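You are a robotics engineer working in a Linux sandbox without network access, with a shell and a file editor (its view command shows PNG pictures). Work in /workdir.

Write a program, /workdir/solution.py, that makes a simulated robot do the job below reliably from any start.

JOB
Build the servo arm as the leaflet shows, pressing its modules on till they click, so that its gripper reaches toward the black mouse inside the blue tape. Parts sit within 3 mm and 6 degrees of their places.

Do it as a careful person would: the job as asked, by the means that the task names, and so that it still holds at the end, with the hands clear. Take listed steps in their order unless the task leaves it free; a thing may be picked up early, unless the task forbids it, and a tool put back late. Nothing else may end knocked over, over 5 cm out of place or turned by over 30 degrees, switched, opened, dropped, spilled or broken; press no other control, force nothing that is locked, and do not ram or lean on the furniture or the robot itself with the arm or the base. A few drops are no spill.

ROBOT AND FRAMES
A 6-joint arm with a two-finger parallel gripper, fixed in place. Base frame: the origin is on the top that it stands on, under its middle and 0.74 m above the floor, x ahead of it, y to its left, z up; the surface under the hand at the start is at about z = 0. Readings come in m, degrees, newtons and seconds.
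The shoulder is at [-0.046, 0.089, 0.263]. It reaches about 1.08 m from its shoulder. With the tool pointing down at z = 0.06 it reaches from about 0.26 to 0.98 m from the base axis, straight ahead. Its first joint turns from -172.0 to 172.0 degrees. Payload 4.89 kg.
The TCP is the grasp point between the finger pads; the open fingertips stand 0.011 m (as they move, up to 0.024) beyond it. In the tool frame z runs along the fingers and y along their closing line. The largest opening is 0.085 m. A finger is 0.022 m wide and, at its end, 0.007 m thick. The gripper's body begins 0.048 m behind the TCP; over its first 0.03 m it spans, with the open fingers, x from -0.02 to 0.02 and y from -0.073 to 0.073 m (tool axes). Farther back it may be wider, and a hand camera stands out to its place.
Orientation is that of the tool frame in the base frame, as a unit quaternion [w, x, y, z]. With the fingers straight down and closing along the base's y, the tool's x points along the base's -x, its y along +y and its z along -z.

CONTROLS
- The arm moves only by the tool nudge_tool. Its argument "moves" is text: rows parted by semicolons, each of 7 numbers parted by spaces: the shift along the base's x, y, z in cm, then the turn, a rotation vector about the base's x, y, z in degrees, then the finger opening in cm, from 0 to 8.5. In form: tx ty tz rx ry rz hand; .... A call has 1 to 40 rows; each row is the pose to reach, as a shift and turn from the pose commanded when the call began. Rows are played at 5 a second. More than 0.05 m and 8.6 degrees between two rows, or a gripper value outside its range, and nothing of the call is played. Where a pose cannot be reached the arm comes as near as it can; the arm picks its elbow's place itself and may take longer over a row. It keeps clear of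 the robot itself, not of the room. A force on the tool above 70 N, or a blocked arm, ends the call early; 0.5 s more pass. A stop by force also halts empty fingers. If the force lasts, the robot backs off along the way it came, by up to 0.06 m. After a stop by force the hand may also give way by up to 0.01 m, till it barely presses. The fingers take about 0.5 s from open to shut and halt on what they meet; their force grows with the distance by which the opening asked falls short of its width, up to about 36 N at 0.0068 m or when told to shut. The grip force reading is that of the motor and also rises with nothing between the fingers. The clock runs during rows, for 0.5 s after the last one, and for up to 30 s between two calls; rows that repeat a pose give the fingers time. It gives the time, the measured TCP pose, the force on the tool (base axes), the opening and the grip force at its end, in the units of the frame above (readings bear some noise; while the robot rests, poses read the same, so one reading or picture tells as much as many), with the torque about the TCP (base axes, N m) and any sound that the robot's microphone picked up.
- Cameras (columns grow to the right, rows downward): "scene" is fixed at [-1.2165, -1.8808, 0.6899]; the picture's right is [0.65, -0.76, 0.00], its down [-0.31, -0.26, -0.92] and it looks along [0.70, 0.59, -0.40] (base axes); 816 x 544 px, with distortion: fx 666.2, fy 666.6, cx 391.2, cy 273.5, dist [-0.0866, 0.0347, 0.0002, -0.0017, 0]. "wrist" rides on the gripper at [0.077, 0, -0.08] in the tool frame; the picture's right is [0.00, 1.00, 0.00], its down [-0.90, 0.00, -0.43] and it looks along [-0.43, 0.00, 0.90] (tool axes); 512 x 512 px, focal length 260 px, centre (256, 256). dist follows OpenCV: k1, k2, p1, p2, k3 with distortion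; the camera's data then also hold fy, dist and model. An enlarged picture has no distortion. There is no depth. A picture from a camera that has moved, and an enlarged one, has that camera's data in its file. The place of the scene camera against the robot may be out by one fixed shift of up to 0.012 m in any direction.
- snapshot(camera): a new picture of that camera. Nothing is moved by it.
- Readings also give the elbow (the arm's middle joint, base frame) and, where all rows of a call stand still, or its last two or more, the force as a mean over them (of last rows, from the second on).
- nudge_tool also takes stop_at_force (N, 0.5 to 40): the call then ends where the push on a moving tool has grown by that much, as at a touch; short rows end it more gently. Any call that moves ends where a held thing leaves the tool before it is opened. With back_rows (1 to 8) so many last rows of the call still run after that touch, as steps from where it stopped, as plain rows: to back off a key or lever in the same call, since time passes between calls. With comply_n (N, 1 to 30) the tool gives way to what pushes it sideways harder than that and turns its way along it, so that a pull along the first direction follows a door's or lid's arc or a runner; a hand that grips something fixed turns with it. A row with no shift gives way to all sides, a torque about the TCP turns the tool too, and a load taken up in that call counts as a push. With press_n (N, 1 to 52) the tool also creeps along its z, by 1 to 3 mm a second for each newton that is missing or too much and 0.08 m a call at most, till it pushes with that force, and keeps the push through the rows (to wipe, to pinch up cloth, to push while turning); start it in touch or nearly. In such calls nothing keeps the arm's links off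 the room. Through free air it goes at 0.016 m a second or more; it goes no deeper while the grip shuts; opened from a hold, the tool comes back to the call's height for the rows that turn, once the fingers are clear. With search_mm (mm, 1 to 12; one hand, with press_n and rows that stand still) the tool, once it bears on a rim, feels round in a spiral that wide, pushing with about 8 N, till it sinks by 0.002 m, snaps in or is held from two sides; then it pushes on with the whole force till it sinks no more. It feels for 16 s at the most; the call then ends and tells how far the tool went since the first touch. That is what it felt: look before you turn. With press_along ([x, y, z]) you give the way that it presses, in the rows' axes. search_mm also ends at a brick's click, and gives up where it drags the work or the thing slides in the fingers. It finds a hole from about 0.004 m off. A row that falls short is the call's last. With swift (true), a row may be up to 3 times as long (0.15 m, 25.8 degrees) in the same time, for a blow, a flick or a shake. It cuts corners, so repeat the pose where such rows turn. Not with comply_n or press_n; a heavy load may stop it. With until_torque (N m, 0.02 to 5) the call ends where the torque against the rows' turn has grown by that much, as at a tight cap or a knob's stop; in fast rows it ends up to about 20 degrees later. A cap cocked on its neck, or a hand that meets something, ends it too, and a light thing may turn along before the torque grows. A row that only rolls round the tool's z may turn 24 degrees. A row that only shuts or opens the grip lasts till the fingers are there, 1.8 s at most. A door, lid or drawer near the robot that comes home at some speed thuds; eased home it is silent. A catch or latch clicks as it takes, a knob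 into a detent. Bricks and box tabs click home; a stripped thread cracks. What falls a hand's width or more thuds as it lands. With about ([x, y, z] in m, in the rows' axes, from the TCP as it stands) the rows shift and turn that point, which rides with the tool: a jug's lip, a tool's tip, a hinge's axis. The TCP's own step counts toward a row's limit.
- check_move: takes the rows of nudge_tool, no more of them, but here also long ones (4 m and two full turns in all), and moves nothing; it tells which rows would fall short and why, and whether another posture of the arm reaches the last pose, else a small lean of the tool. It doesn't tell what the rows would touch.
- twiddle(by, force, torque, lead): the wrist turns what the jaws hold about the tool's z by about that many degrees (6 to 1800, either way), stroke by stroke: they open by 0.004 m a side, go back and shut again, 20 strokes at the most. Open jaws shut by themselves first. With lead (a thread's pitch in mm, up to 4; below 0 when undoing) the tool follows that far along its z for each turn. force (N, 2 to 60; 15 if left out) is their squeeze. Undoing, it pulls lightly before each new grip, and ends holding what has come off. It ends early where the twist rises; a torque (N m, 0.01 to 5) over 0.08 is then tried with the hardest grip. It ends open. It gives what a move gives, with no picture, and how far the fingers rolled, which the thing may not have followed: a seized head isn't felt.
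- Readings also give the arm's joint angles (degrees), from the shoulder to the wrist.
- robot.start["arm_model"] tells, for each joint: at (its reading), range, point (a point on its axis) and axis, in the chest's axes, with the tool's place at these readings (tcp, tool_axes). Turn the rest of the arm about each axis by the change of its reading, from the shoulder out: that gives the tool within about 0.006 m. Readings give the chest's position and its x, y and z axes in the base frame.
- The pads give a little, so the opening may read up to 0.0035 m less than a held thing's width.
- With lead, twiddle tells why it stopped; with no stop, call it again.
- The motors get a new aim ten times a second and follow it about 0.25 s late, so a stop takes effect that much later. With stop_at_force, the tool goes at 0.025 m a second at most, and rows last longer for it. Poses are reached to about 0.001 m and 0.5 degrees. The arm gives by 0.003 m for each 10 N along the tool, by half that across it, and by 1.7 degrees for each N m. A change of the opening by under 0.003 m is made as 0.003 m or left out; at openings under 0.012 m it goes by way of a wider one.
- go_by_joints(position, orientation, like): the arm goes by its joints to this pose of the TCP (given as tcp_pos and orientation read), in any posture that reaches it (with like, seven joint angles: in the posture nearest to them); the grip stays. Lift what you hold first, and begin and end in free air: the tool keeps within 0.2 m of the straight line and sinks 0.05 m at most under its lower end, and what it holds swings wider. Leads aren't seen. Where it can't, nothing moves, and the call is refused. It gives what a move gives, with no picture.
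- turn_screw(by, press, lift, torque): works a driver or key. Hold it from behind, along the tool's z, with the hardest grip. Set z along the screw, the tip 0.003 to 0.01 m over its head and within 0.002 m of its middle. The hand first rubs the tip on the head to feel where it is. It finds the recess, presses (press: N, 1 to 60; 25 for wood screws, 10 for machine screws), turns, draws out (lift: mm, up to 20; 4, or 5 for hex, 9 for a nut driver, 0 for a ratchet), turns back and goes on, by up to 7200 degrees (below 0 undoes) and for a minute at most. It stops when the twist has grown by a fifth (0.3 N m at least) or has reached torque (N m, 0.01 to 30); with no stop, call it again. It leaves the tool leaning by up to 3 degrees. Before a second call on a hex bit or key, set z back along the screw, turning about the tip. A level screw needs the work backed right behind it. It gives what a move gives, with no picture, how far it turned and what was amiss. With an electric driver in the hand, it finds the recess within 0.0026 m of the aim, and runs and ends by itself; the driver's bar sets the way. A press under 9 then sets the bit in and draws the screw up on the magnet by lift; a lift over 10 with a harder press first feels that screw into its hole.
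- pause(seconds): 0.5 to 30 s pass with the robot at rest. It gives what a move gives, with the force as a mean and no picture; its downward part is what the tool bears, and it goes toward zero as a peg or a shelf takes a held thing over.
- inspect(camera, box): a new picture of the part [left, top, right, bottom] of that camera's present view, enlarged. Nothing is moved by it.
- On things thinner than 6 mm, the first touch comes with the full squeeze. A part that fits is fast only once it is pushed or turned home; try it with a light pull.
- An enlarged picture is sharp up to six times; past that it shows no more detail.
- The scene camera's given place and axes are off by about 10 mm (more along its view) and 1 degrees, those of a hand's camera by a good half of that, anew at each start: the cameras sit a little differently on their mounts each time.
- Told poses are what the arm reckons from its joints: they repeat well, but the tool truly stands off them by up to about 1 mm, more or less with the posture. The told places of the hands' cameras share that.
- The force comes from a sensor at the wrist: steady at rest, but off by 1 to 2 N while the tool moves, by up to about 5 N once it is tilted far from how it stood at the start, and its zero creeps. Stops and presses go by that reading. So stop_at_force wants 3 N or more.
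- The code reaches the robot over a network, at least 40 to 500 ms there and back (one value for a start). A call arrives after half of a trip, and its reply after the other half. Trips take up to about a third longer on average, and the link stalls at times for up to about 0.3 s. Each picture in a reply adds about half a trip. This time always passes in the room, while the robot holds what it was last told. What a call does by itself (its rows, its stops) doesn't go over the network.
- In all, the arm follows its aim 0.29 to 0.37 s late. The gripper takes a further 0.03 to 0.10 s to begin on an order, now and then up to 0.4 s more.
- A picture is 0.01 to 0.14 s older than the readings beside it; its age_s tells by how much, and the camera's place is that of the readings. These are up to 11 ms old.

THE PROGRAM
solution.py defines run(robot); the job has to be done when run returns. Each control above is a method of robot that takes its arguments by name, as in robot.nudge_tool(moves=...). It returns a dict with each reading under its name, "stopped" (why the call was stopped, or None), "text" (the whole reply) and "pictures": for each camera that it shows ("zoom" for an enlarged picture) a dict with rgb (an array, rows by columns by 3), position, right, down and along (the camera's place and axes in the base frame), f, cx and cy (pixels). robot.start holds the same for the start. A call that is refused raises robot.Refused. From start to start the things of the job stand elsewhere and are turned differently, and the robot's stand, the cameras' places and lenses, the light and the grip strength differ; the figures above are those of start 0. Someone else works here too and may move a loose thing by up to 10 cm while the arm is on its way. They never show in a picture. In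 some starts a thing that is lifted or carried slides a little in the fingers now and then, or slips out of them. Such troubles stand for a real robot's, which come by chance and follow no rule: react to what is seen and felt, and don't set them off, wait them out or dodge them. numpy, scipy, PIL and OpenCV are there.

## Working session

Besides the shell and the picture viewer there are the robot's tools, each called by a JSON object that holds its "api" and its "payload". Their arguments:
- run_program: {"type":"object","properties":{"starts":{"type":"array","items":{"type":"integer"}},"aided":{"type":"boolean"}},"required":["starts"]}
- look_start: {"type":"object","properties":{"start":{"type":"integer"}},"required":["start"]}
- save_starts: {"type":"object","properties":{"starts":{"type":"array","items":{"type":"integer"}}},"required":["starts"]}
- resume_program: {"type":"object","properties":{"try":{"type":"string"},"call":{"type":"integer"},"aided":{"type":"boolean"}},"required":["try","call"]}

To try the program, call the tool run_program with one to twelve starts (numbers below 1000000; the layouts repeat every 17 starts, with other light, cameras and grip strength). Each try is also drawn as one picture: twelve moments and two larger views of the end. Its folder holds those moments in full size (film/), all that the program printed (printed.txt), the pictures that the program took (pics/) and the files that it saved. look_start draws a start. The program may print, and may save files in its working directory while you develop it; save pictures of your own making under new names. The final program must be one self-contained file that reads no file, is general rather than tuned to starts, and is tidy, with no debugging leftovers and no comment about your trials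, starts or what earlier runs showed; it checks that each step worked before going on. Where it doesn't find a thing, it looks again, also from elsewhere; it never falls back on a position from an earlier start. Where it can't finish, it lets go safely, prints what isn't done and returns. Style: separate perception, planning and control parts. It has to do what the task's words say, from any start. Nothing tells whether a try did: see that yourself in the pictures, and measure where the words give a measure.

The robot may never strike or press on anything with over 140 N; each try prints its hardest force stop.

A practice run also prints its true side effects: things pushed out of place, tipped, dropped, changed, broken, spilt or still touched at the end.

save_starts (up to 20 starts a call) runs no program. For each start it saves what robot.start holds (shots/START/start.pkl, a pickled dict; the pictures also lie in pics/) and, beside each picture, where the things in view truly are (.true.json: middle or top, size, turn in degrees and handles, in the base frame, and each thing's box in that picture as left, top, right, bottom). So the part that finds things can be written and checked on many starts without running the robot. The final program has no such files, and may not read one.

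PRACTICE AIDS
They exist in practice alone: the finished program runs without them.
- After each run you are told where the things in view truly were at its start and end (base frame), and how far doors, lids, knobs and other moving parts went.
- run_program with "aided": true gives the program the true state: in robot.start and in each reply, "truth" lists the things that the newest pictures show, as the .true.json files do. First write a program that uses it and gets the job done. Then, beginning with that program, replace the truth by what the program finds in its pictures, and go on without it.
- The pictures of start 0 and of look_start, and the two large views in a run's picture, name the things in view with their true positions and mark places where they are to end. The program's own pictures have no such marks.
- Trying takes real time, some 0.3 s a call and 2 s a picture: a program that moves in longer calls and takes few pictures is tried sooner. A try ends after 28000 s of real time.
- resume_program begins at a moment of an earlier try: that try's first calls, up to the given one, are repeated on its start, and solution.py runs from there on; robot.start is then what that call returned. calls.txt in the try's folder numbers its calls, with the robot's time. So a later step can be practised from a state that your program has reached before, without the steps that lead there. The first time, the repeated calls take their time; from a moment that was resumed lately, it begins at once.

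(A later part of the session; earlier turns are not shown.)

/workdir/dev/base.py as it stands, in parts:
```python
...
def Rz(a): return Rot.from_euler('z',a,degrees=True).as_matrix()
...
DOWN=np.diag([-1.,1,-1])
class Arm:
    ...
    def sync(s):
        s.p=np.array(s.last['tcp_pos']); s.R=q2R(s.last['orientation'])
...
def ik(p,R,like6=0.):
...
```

```bash
cd /workdir && cat >> dev/base.py <<'EOF'
def split(p,R):
    z=R[:,2]; ax=np.cross([0,0,-1.],z); s=np.linalg.norm(ax)
    tilt=ax/s*np.arctan2(s,-z[2]) if s>1e-9 else np.zeros(3)
    M=Rot.from_rotvec(-tilt).as_matrix()@R@DOWN
    psi=np.degrees(np.arctan2(M[1,0],M[0,0])); q=ik(p,R)
    psi+=360*np.round((q[0]-q[6]-psi)/360)
    return tilt,psi
def join(tilt,psi): return Rot.from_rotvec(tilt).as_matrix()@Rz(psi)@DOWN
def travel(a,way,w=None):
    if w is not None: a.w=w
    poses=[]; p0,R0=a.p,a.R
    for p1,R1 in way:
        t0,s0=split(p0,R0); t1,s1=split(p1,R1); p1=np.array(p1,float)
        n=int(max(1,np.ceil(np.linalg.norm(p1-p0)/0.045),np.ceil((abs(s1-s0)+np.degrees(np.linalg.norm(t1-t0)))/8.3)))
        poses+=[(p0+(p1-p0)*k/n,join(t0+(t1-t0)*k/n,s0+(s1-s0)*k/n)) for k in range(1,n+1)]
        p0,R0=p1,R1
    poses+=[poses[-1]]*2
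    for i in range(0,len(poses),40):
        ch=poses[i:i+40]
        rows=[list((p-a.p)*100)+list(Rot.from_matrix(R@a.R.T).as_rotvec(degrees=True))+[a.w] for p,R in ch]
        a.last=a.r.nudge_tool(moves='; '.join(' '.join('%.3f'%v for v in r) for r in rows))
        a.p,a.R=ch[-1]
        err=np.linalg.norm(np.array(a.last['tcp_pos'])-a.p)
        if a.last['stopped'] or err>0.004:
            print('travel:',a.last['stopped'],err,a.last['text']); a.sync(); return False
    return True
def campose(a,c,az,el,dist):
    al=np.array([np.cos(np.radians(el))*np.cos(np.radians(az)),np.cos(np.radians(el))*np.sin(np.radians(az)),-np.sin(np.radians(el))])
    h=np.array([np.cos(np.radians(az)),np.sin(np.radians(az)),0]); right=np.array([-h[1],h[0],0])
    Rc=np.stack([right,np.cross(al,right),al],1); R=Rc@a.cR.T
    return np.array(c)-al*dist-R@a.cp,R
def okq(q): return q is not None and q[3]>12 and q[3]<150 and abs(q[6])<170 and 30<q[5]<150
EOF
cat dev/base.py > solution.py; cat >> solution.py <<'EOF'
ALL={'arm battery':(0.355,0.308,0.013,-16,.07),'black mouse':(0.446,0.368,0.016,-79,.11),'servo controller':(0.598,-0.013,0.012,-92,.09),'red stop button':(0.301,0.379,0.013,-103,.06),
'base servo':(0.84,0.347,0.024,-35,.08),'turntable':(0.678,0.063,0.012,-68,.08),'shoulder servo':(0.835,0.282,0.024,-173,.08),'upper arm link':(0.856,0.214,0.039,-116,.1),
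'blue elbow servo':(1.001,0.217,0.024,151,.08),'forearm tube':(0.63,0.391,0.013,10,.19),'counterweight':(0.789,0.147,0.008,-133,.06),'wrist servo':(0.269,0.275,0.033,-128,.11),
'small gripper':(0.414,0.118,0.06,-131,.14),'white camera':(0.377,0.393,0.013,-168,.06),'stand':(0.305,0.165,0.047,0,.13)}
def run(robot):
    a=Arm(robot); log=[]
    def shoot(name,c,az,el,dist,size,free=False):
        p,R=campose(a,c,az,el,dist)
        if not okq(ik(p,R)): return
        cam=p+R@a.cp
        if not free and (max(p[1],cam[1])>0.42 and p[2]<0.36 or np.hypot(*cam[:2])<0.3 or np.hypot(*p[:2])<0.3): return
        way=[(p,R)]
        if not free:
            way=[(np.r_[a.p[:2],max(a.p[2],0.27)],a.R),(np.r_[p[:2],max(p[2],0.27)],R),(p,R)]
            if any(ik(*w) is None for w in way): way=[(p,R)]
        if not travel(a,way): return
        h=max(43,int(260*size/dist/2))
        r=robot.inspect(camera='wrist',box=[256-h,256-h,256+h,256+h])
        log.append(dict(name=name,az=az,el=el,pic=r['pictures']['zoom'],tcp=a.last['tcp_pos'],quat=a.last['orientation'],cmd=(p,R)))
    for az,el in ((0,90),(0,55),(60,55),(90,90),(90,50),(130,60),(160,90),(-60,60),(-90,80),(-140,70),(30,70)):
        shoot('board',(0.605,0.22,0.012),az,el,0.36,0.36)
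    for c in ((0.68,0.26,0.03),(0.68,0.17,0.02),(0.6,0.17,0.02),(0.52,0.17,0.02),(0.52,0.26,0.02)):
        for az,el in ((0,90),(60,45)): shoot('boardpart',c,az,el,0.28,0.11)
    up=np.array([0,0.56,0.83]); nrm=np.array([0,-0.83,0.56])
    for i,(dx,t) in enumerate([(0.16,0.235),(0.08,0.235),(-0.16,0.14),(0,0.14),(0.08,0.145),(0.16,0.145),(-0.16,0.05),(0,0.05),(0.10,0.045),(0.15,0.045)]):
        shoot('leaf',np.array([0.591+dx,0.445,0])+up*t,90,40,0.29,0.09,True)
    for n,(x,y,z,yaw,size) in ALL.items():
        for az,el in ((0,90),(0,40),(90,40),(180,40),(-90,40)):
            shoot(n,(x,y,z),yaw+az if el<90 else 0,el,0.32 if x<0.45 else 0.28,size)
    pickle.dump(log,open('log.pkl','wb'))
    print([(l['name'],l['az'],l['el']) for l in log])
EOF
```

```text
(no output)
```

{"api": "run_program", "payload": {"starts": [1]}}

```text
start 1: the program ran to its end; ended at 353 s after 151 calls; force stops 0; side effects: none; picture: runs/004_start1/film.png
truly, at the start (base frame, m): arm battery middle [0.355, 0.308, 0.013], turned -16.0 degrees; black mouse middle [0.446, 0.368, 0.016], turned -79.0 degrees; servo controller middle [0.598, -0.013, 0.012], turned -92.0 degrees; base servo middle [0.84, 0.347, 0.024], turned -35.0 degrees; turntable middle [0.678, 0.063, 0.012], turned -68.0 degrees; shoulder servo middle [0.835, 0.282, 0.024], turned -173.0 degrees; upper arm link middle [0.856, 0.214, 0.039], turned -116.0 degrees; blue elbow servo middle [1.001, 0.217, 0.024], turned 151.0 degrees; forearm tube middle [0.63, 0.391, 0.013], turned 10.0 degrees; counterweight middle [0.789, 0.147, 0.008], turned -133.0 degrees; wrist servo middle [0.269, 0.275, 0.033], turned -128.0 degrees; small gripper middle [0.414, 0.118, 0.06], turned -131.0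 degrees; arm base board middle [0.605, 0.22, 0.019], turned 0.0 degrees; wooden gripper stand middle [0.305, 0.165, 0.047], turned 0.0 degrees; arm leaflet middle [0.591, 0.536, 0.133], turned 0.0 degrees
truly, at the end (base frame, m): arm battery middle [0.355, 0.308, 0.013], turned -16.0 degrees; black mouse middle [0.446, 0.368, 0.016], turned -79.0 degrees; servo controller middle [0.598, -0.013, 0.012], turned -92.0 degrees; red stop button middle [0.301, 0.379, 0.013], turned -103.0 degrees; base servo middle [0.84, 0.347, 0.024], turned -35.0 degrees; turntable middle [0.678, 0.063, 0.012], turned -68.0 degrees; shoulder servo middle [0.835, 0.282, 0.024], turned -173.0 degrees; upper arm link middle [0.856, 0.214, 0.039], turned -116.0 degrees; blue elbow servo middle [1.001, 0.217, 0.024], turned 151.0 degrees; forearm tube middle [0.63, 0.391, 0.013], turned 10.0 degrees; wrist servo middle [0.269, 0.275, 0.033], turned -128.0 degrees; small gripper middle [0.414, 0.118, 0.06], turned -131.0 degrees; white camera middle [0.377, 0.393, 0.013], turned -168.0 degrees; wooden gripper stand middle [0.305, 0.165, 0.047], turned 0.0 degrees; green terminal block middle [0.147, 0.305, 0.011], turned 0.0 degrees; round buzzer middle [0.145, 0.255, 0.009], turned 0.0 degrees
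[('board', 0, 90), ('board', 0, 55), ('board', 60, 55), ('board', 90, 90), ('board', 90, 50), ('board', 130, 60), ('board', 160, 90), ('board', -60, 60), ('board', -90, 80), ('board', -140, 70), ('board', 30, 70), ('boardpart', 0, 90), ('boardpart', 60, 45), ('boardpart', 0, 90), ('boardpart', 60, 45), ('boardpart', 0, 90), ('boardpart', 60, 45), ('boardpart', 0, 90), ('boardpart', 60, 45), ('boardpart', 0, 90), ('boardpart', 60, 45), ('leaf', 90, 40), ('leaf', 90, 40), ('leaf', 90, 40), ('leaf', 90, 40), ('leaf', 90, 40), ('leaf', 90, 40), ('leaf', 90, 40), ('leaf', 90, 40), ('leaf', 90, 40), ('leaf', 90, 40), ('arm battery', 0, 90), ('arm battery', -16, 40), ('arm battery', 164, 40), ('black mouse', 0, 90), ('black mouse', 11, 40), ('black mouse', 101, 40), ('black mouse', -169, 40), ('servo controller', 0, 90), ('servo controller', -92, 40), ('servo controller', -2, 40), ('servo controller', 88, 40), ('red stop button', 0, 90), ('red stop button', -193, 40), ('base servo', 55, 40), ('turntable', 0, 90), ('turntable', -68, 40), ('turntable', 22, 40), ('turntable', 112, 40), ('turntable', -158, 40), ('shoulder servo', 7, 40), ('shoulder servo', -263, 40), ('upper arm link', -26, 40), ('upper arm link', 64, 40), ('blue elbow servo', 331, 40), ('blue elbow servo', 61, 40), ('forearm tube', 0, 90), ('forearm tube', 10, 40), ('forearm tube', 100, 40), ('counterweight', 0, 90), ('counterweight', -43, 40), ('counterweight', 47, 40), ('counterweight', -223, 40), ('wrist servo', 0, 90), ('wrist servo', -218, 40), ('small gripper', 0, 90), ('small gripper', -131, 40), ('small gripper', -41, 40), ('small gripper', -221, 40), ('white camera', 0, 90), ('white camera', 12, 40), ('white camera', -258, 40), ('stand', 0, 90), ('stand', 90, 40), ('stand', -90, 40)]
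```

```bash
cd /workdir; ls runs/004_start1; cat > dev/mont.py <<'EOF'
import numpy as np, cv2
def mont(ims,path,cols=4,size=None,labels=None):
    if size: ims=[cv2.resize(i,(size,size),interpolation=cv2.INTER_AREA if i.shape[0]>size else cv2.INTER_CUBIC) for i in ims]
    h=max(i.shape[0] for i in ims); w=max(i.shape[1] for i in ims)
    rows=(len(ims)+cols-1)//cols
    W=np.zeros((rows*h,cols*w,3),np.uint8)
    for k,i in enumerate(ims):
        i=np.ascontiguousarray(i).copy()
        if labels: cv2.putText(i,str(labels[k]),(4,16),0,0.55,(0,0,0),3); cv2.putText(i,str(labels[k]),(4,16),0,0.55,(255,255,0),1)
        W[k//cols*h:k//cols*h+i.shape[0],k%cols*w:k%cols*w+i.shape[1]]=i
    cv2.imwrite(path,W[...,::-1])
def gam(i,g=0.7): return (255*(i/255.)**g).astype(np.uint8)
EOF
python3 - <<'EOF'
import sys; sys.path.insert(0,'dev')
from mont import *; import pickle
L=pickle.load(open('runs/004_start1/log.pkl','rb'))
mont([gam(l['pic']['rgb'][::-1,::-1]) for l in L if l['name']=='leaf'],'pics/a.png',4)
S=[l for l in L if l['name']=='boardpart']+[l for l in L if l['name']=='board'][:2]
mont([gam(l['pic']['rgb'][::-1,::-1]) for l in S],'pics/b.png',4)
EOF
```

```text
calls.txt
film
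film.png
log.pkl
pics
printed.txt
solution.py
```

View /workdir/pics/a.png

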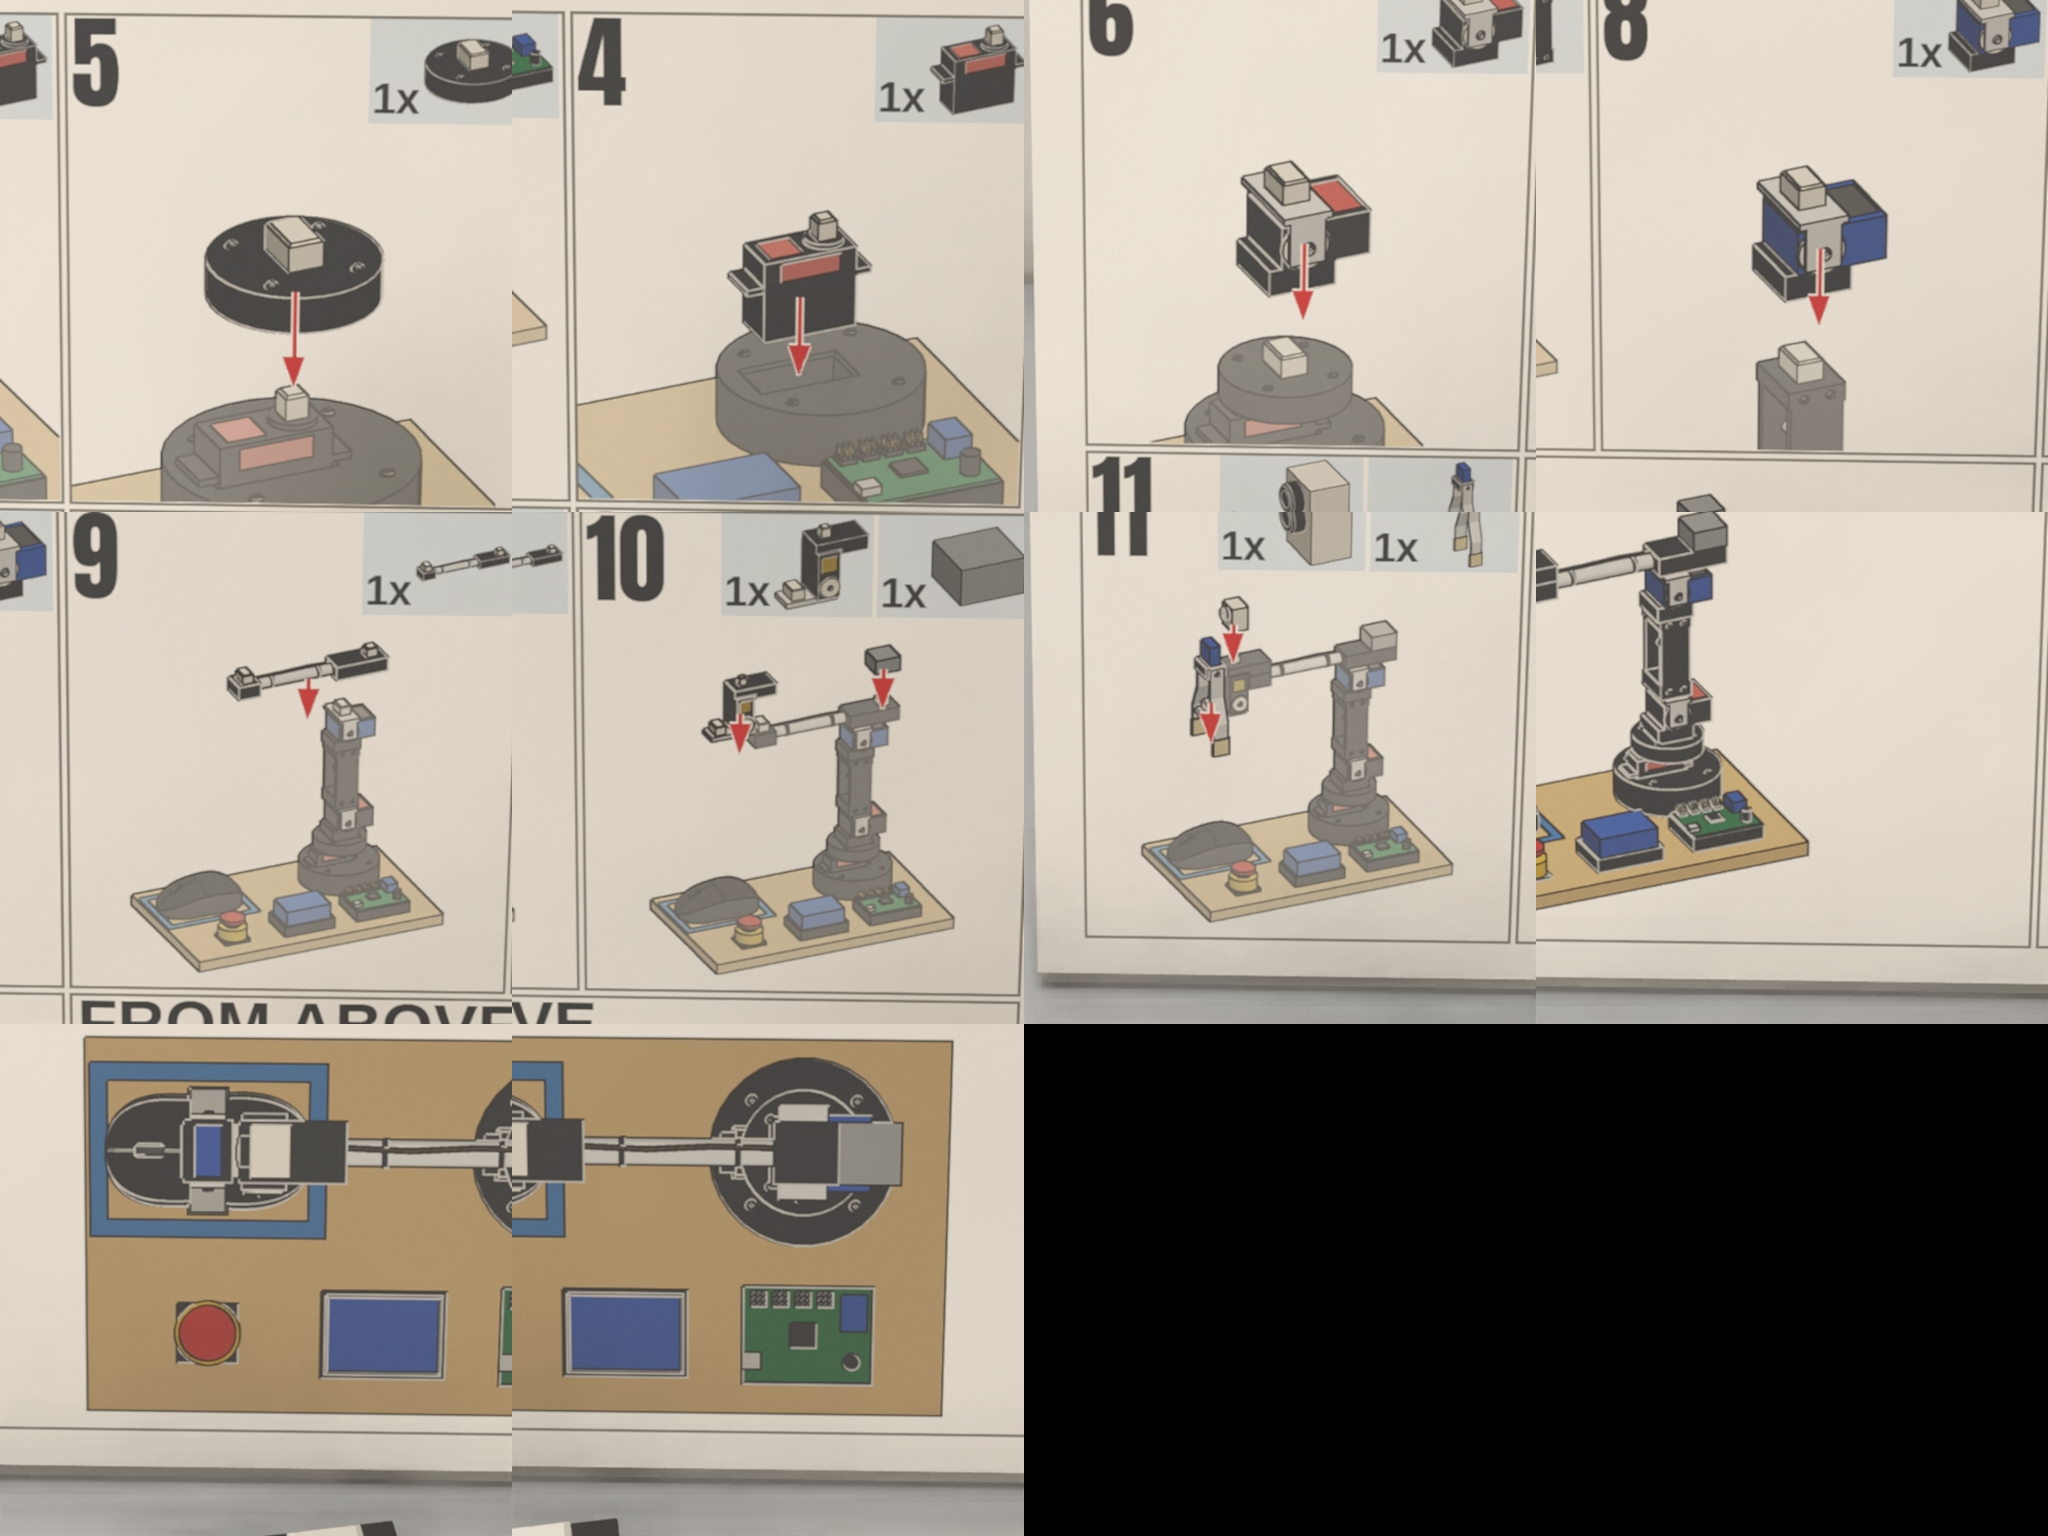

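View /workdir/pics/b.png

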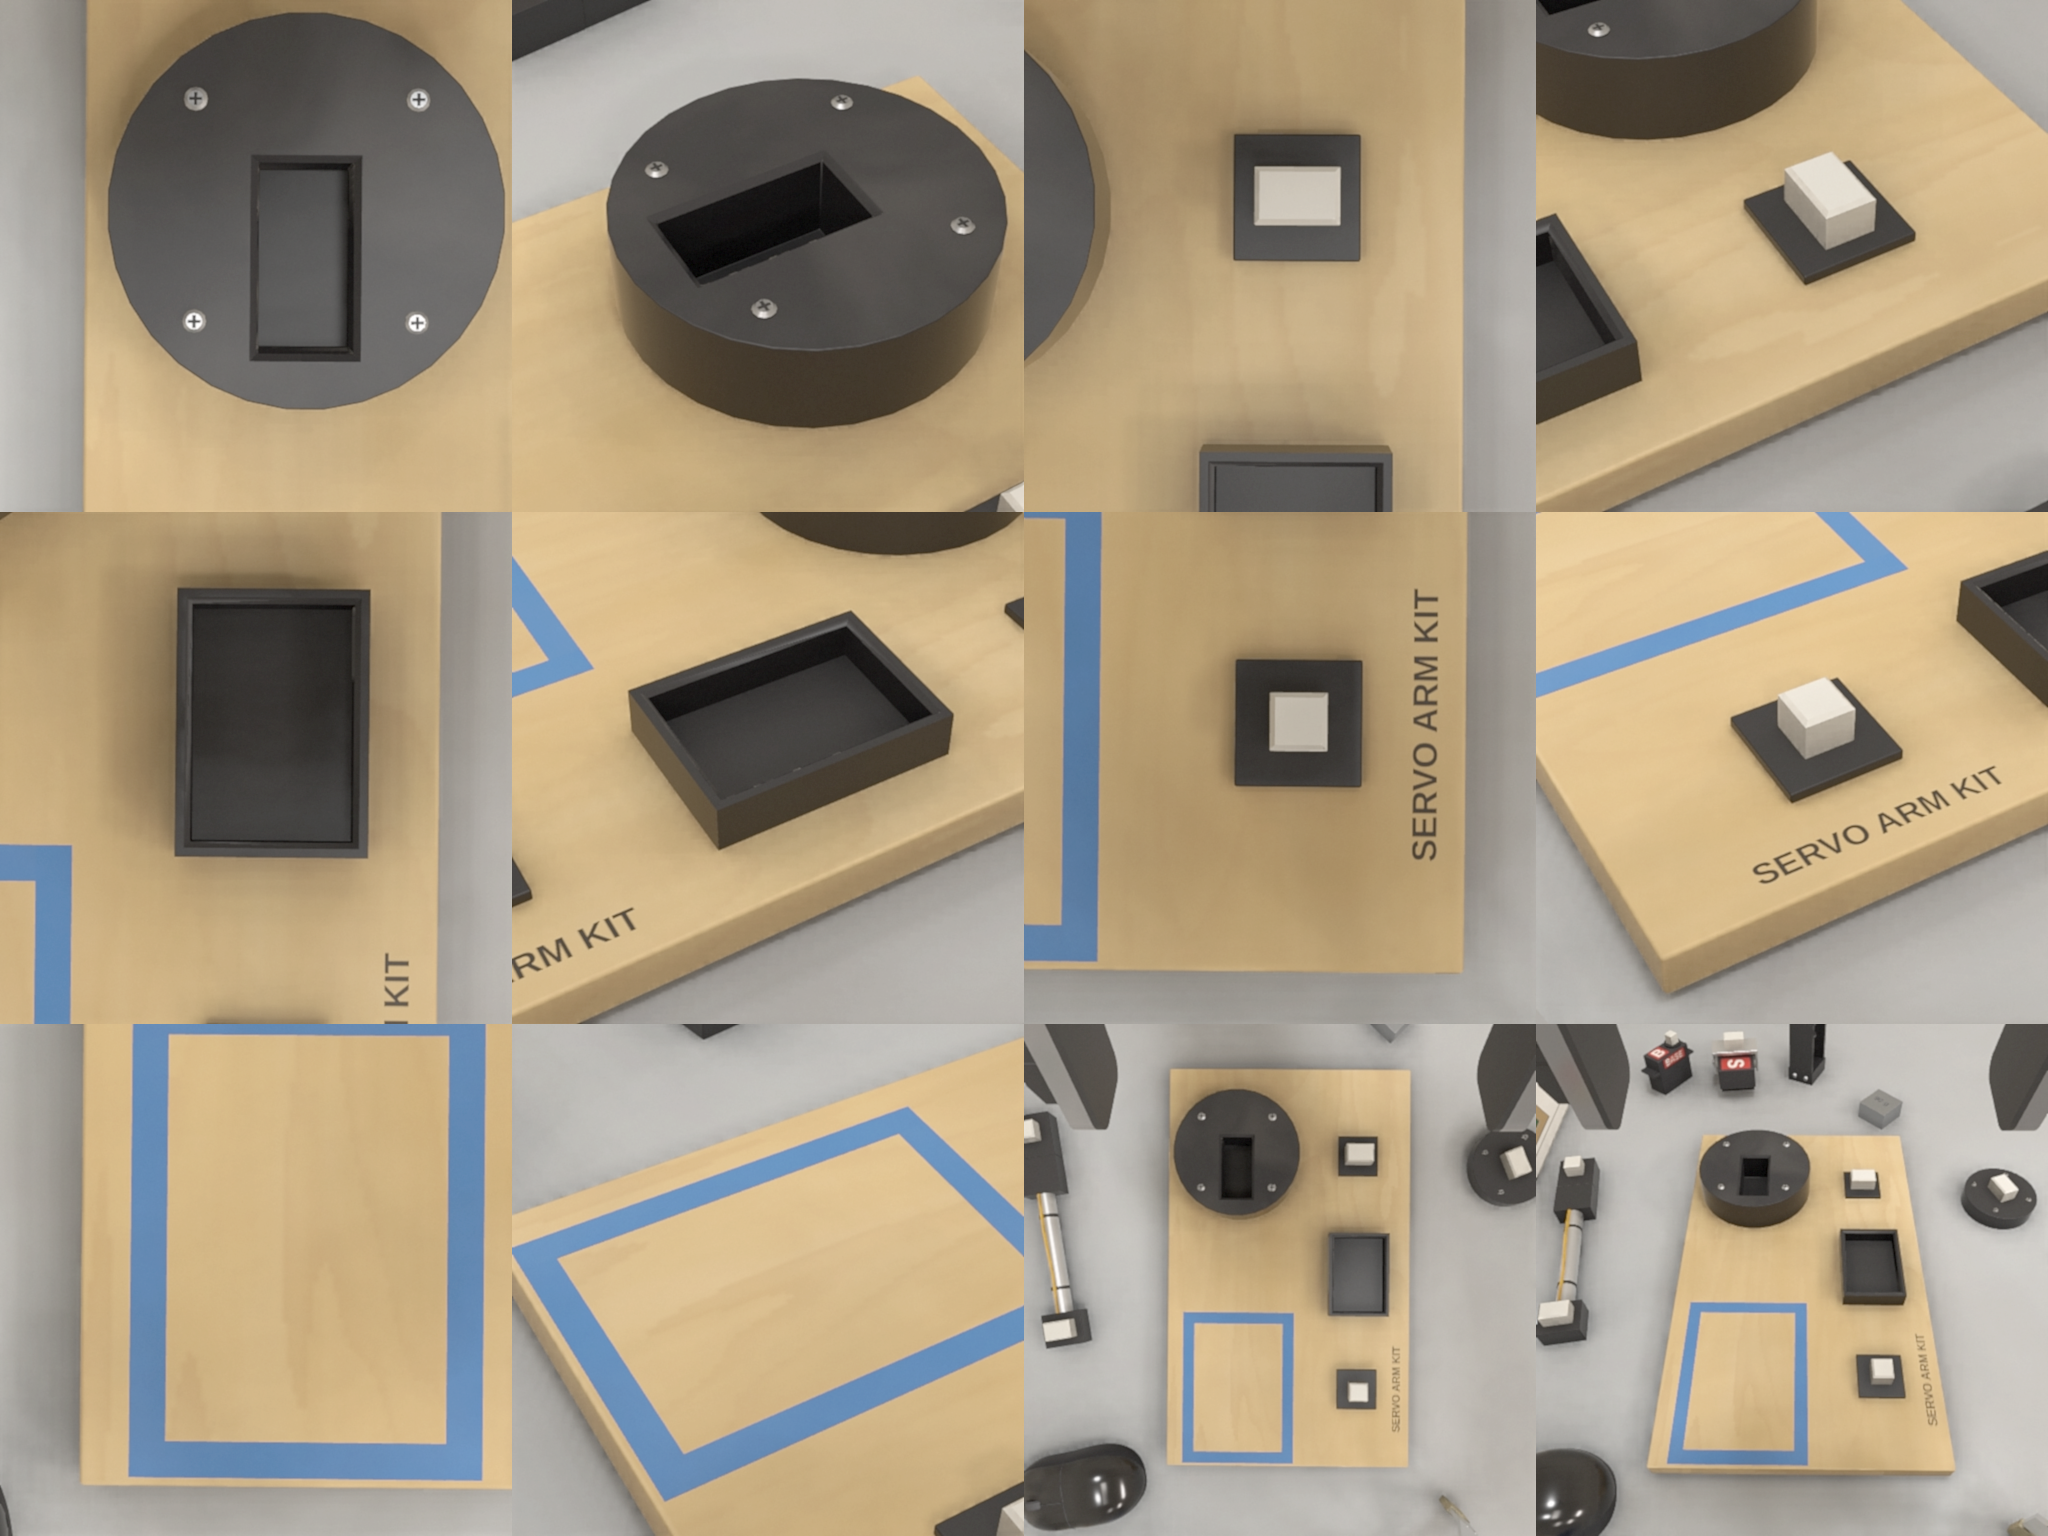

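```bash
cd /workdir && python3 - <<'EOF'
import sys; sys.path.insert(0,'dev')
from mont import *; import pickle
L=pickle.load(open('runs/004_start1/log.pkl','rb'))
S=[l for l in L if l['name'] not in('leaf','board','boardpart')]
for k,(a,b) in enumerate(((0,25),(25,50))):
    mont([gam(l['pic']['rgb'][::-1,::-1]) for l in S[a:b]],f'pics/{"ab"[k]}.png',5,400,[f"{L.index(l) if 0 else [id(x) for x in L].index(id(l))} {l['name']} {l['az']}" for l in S[a:b]])
EOF
```

```text
(no output)
```

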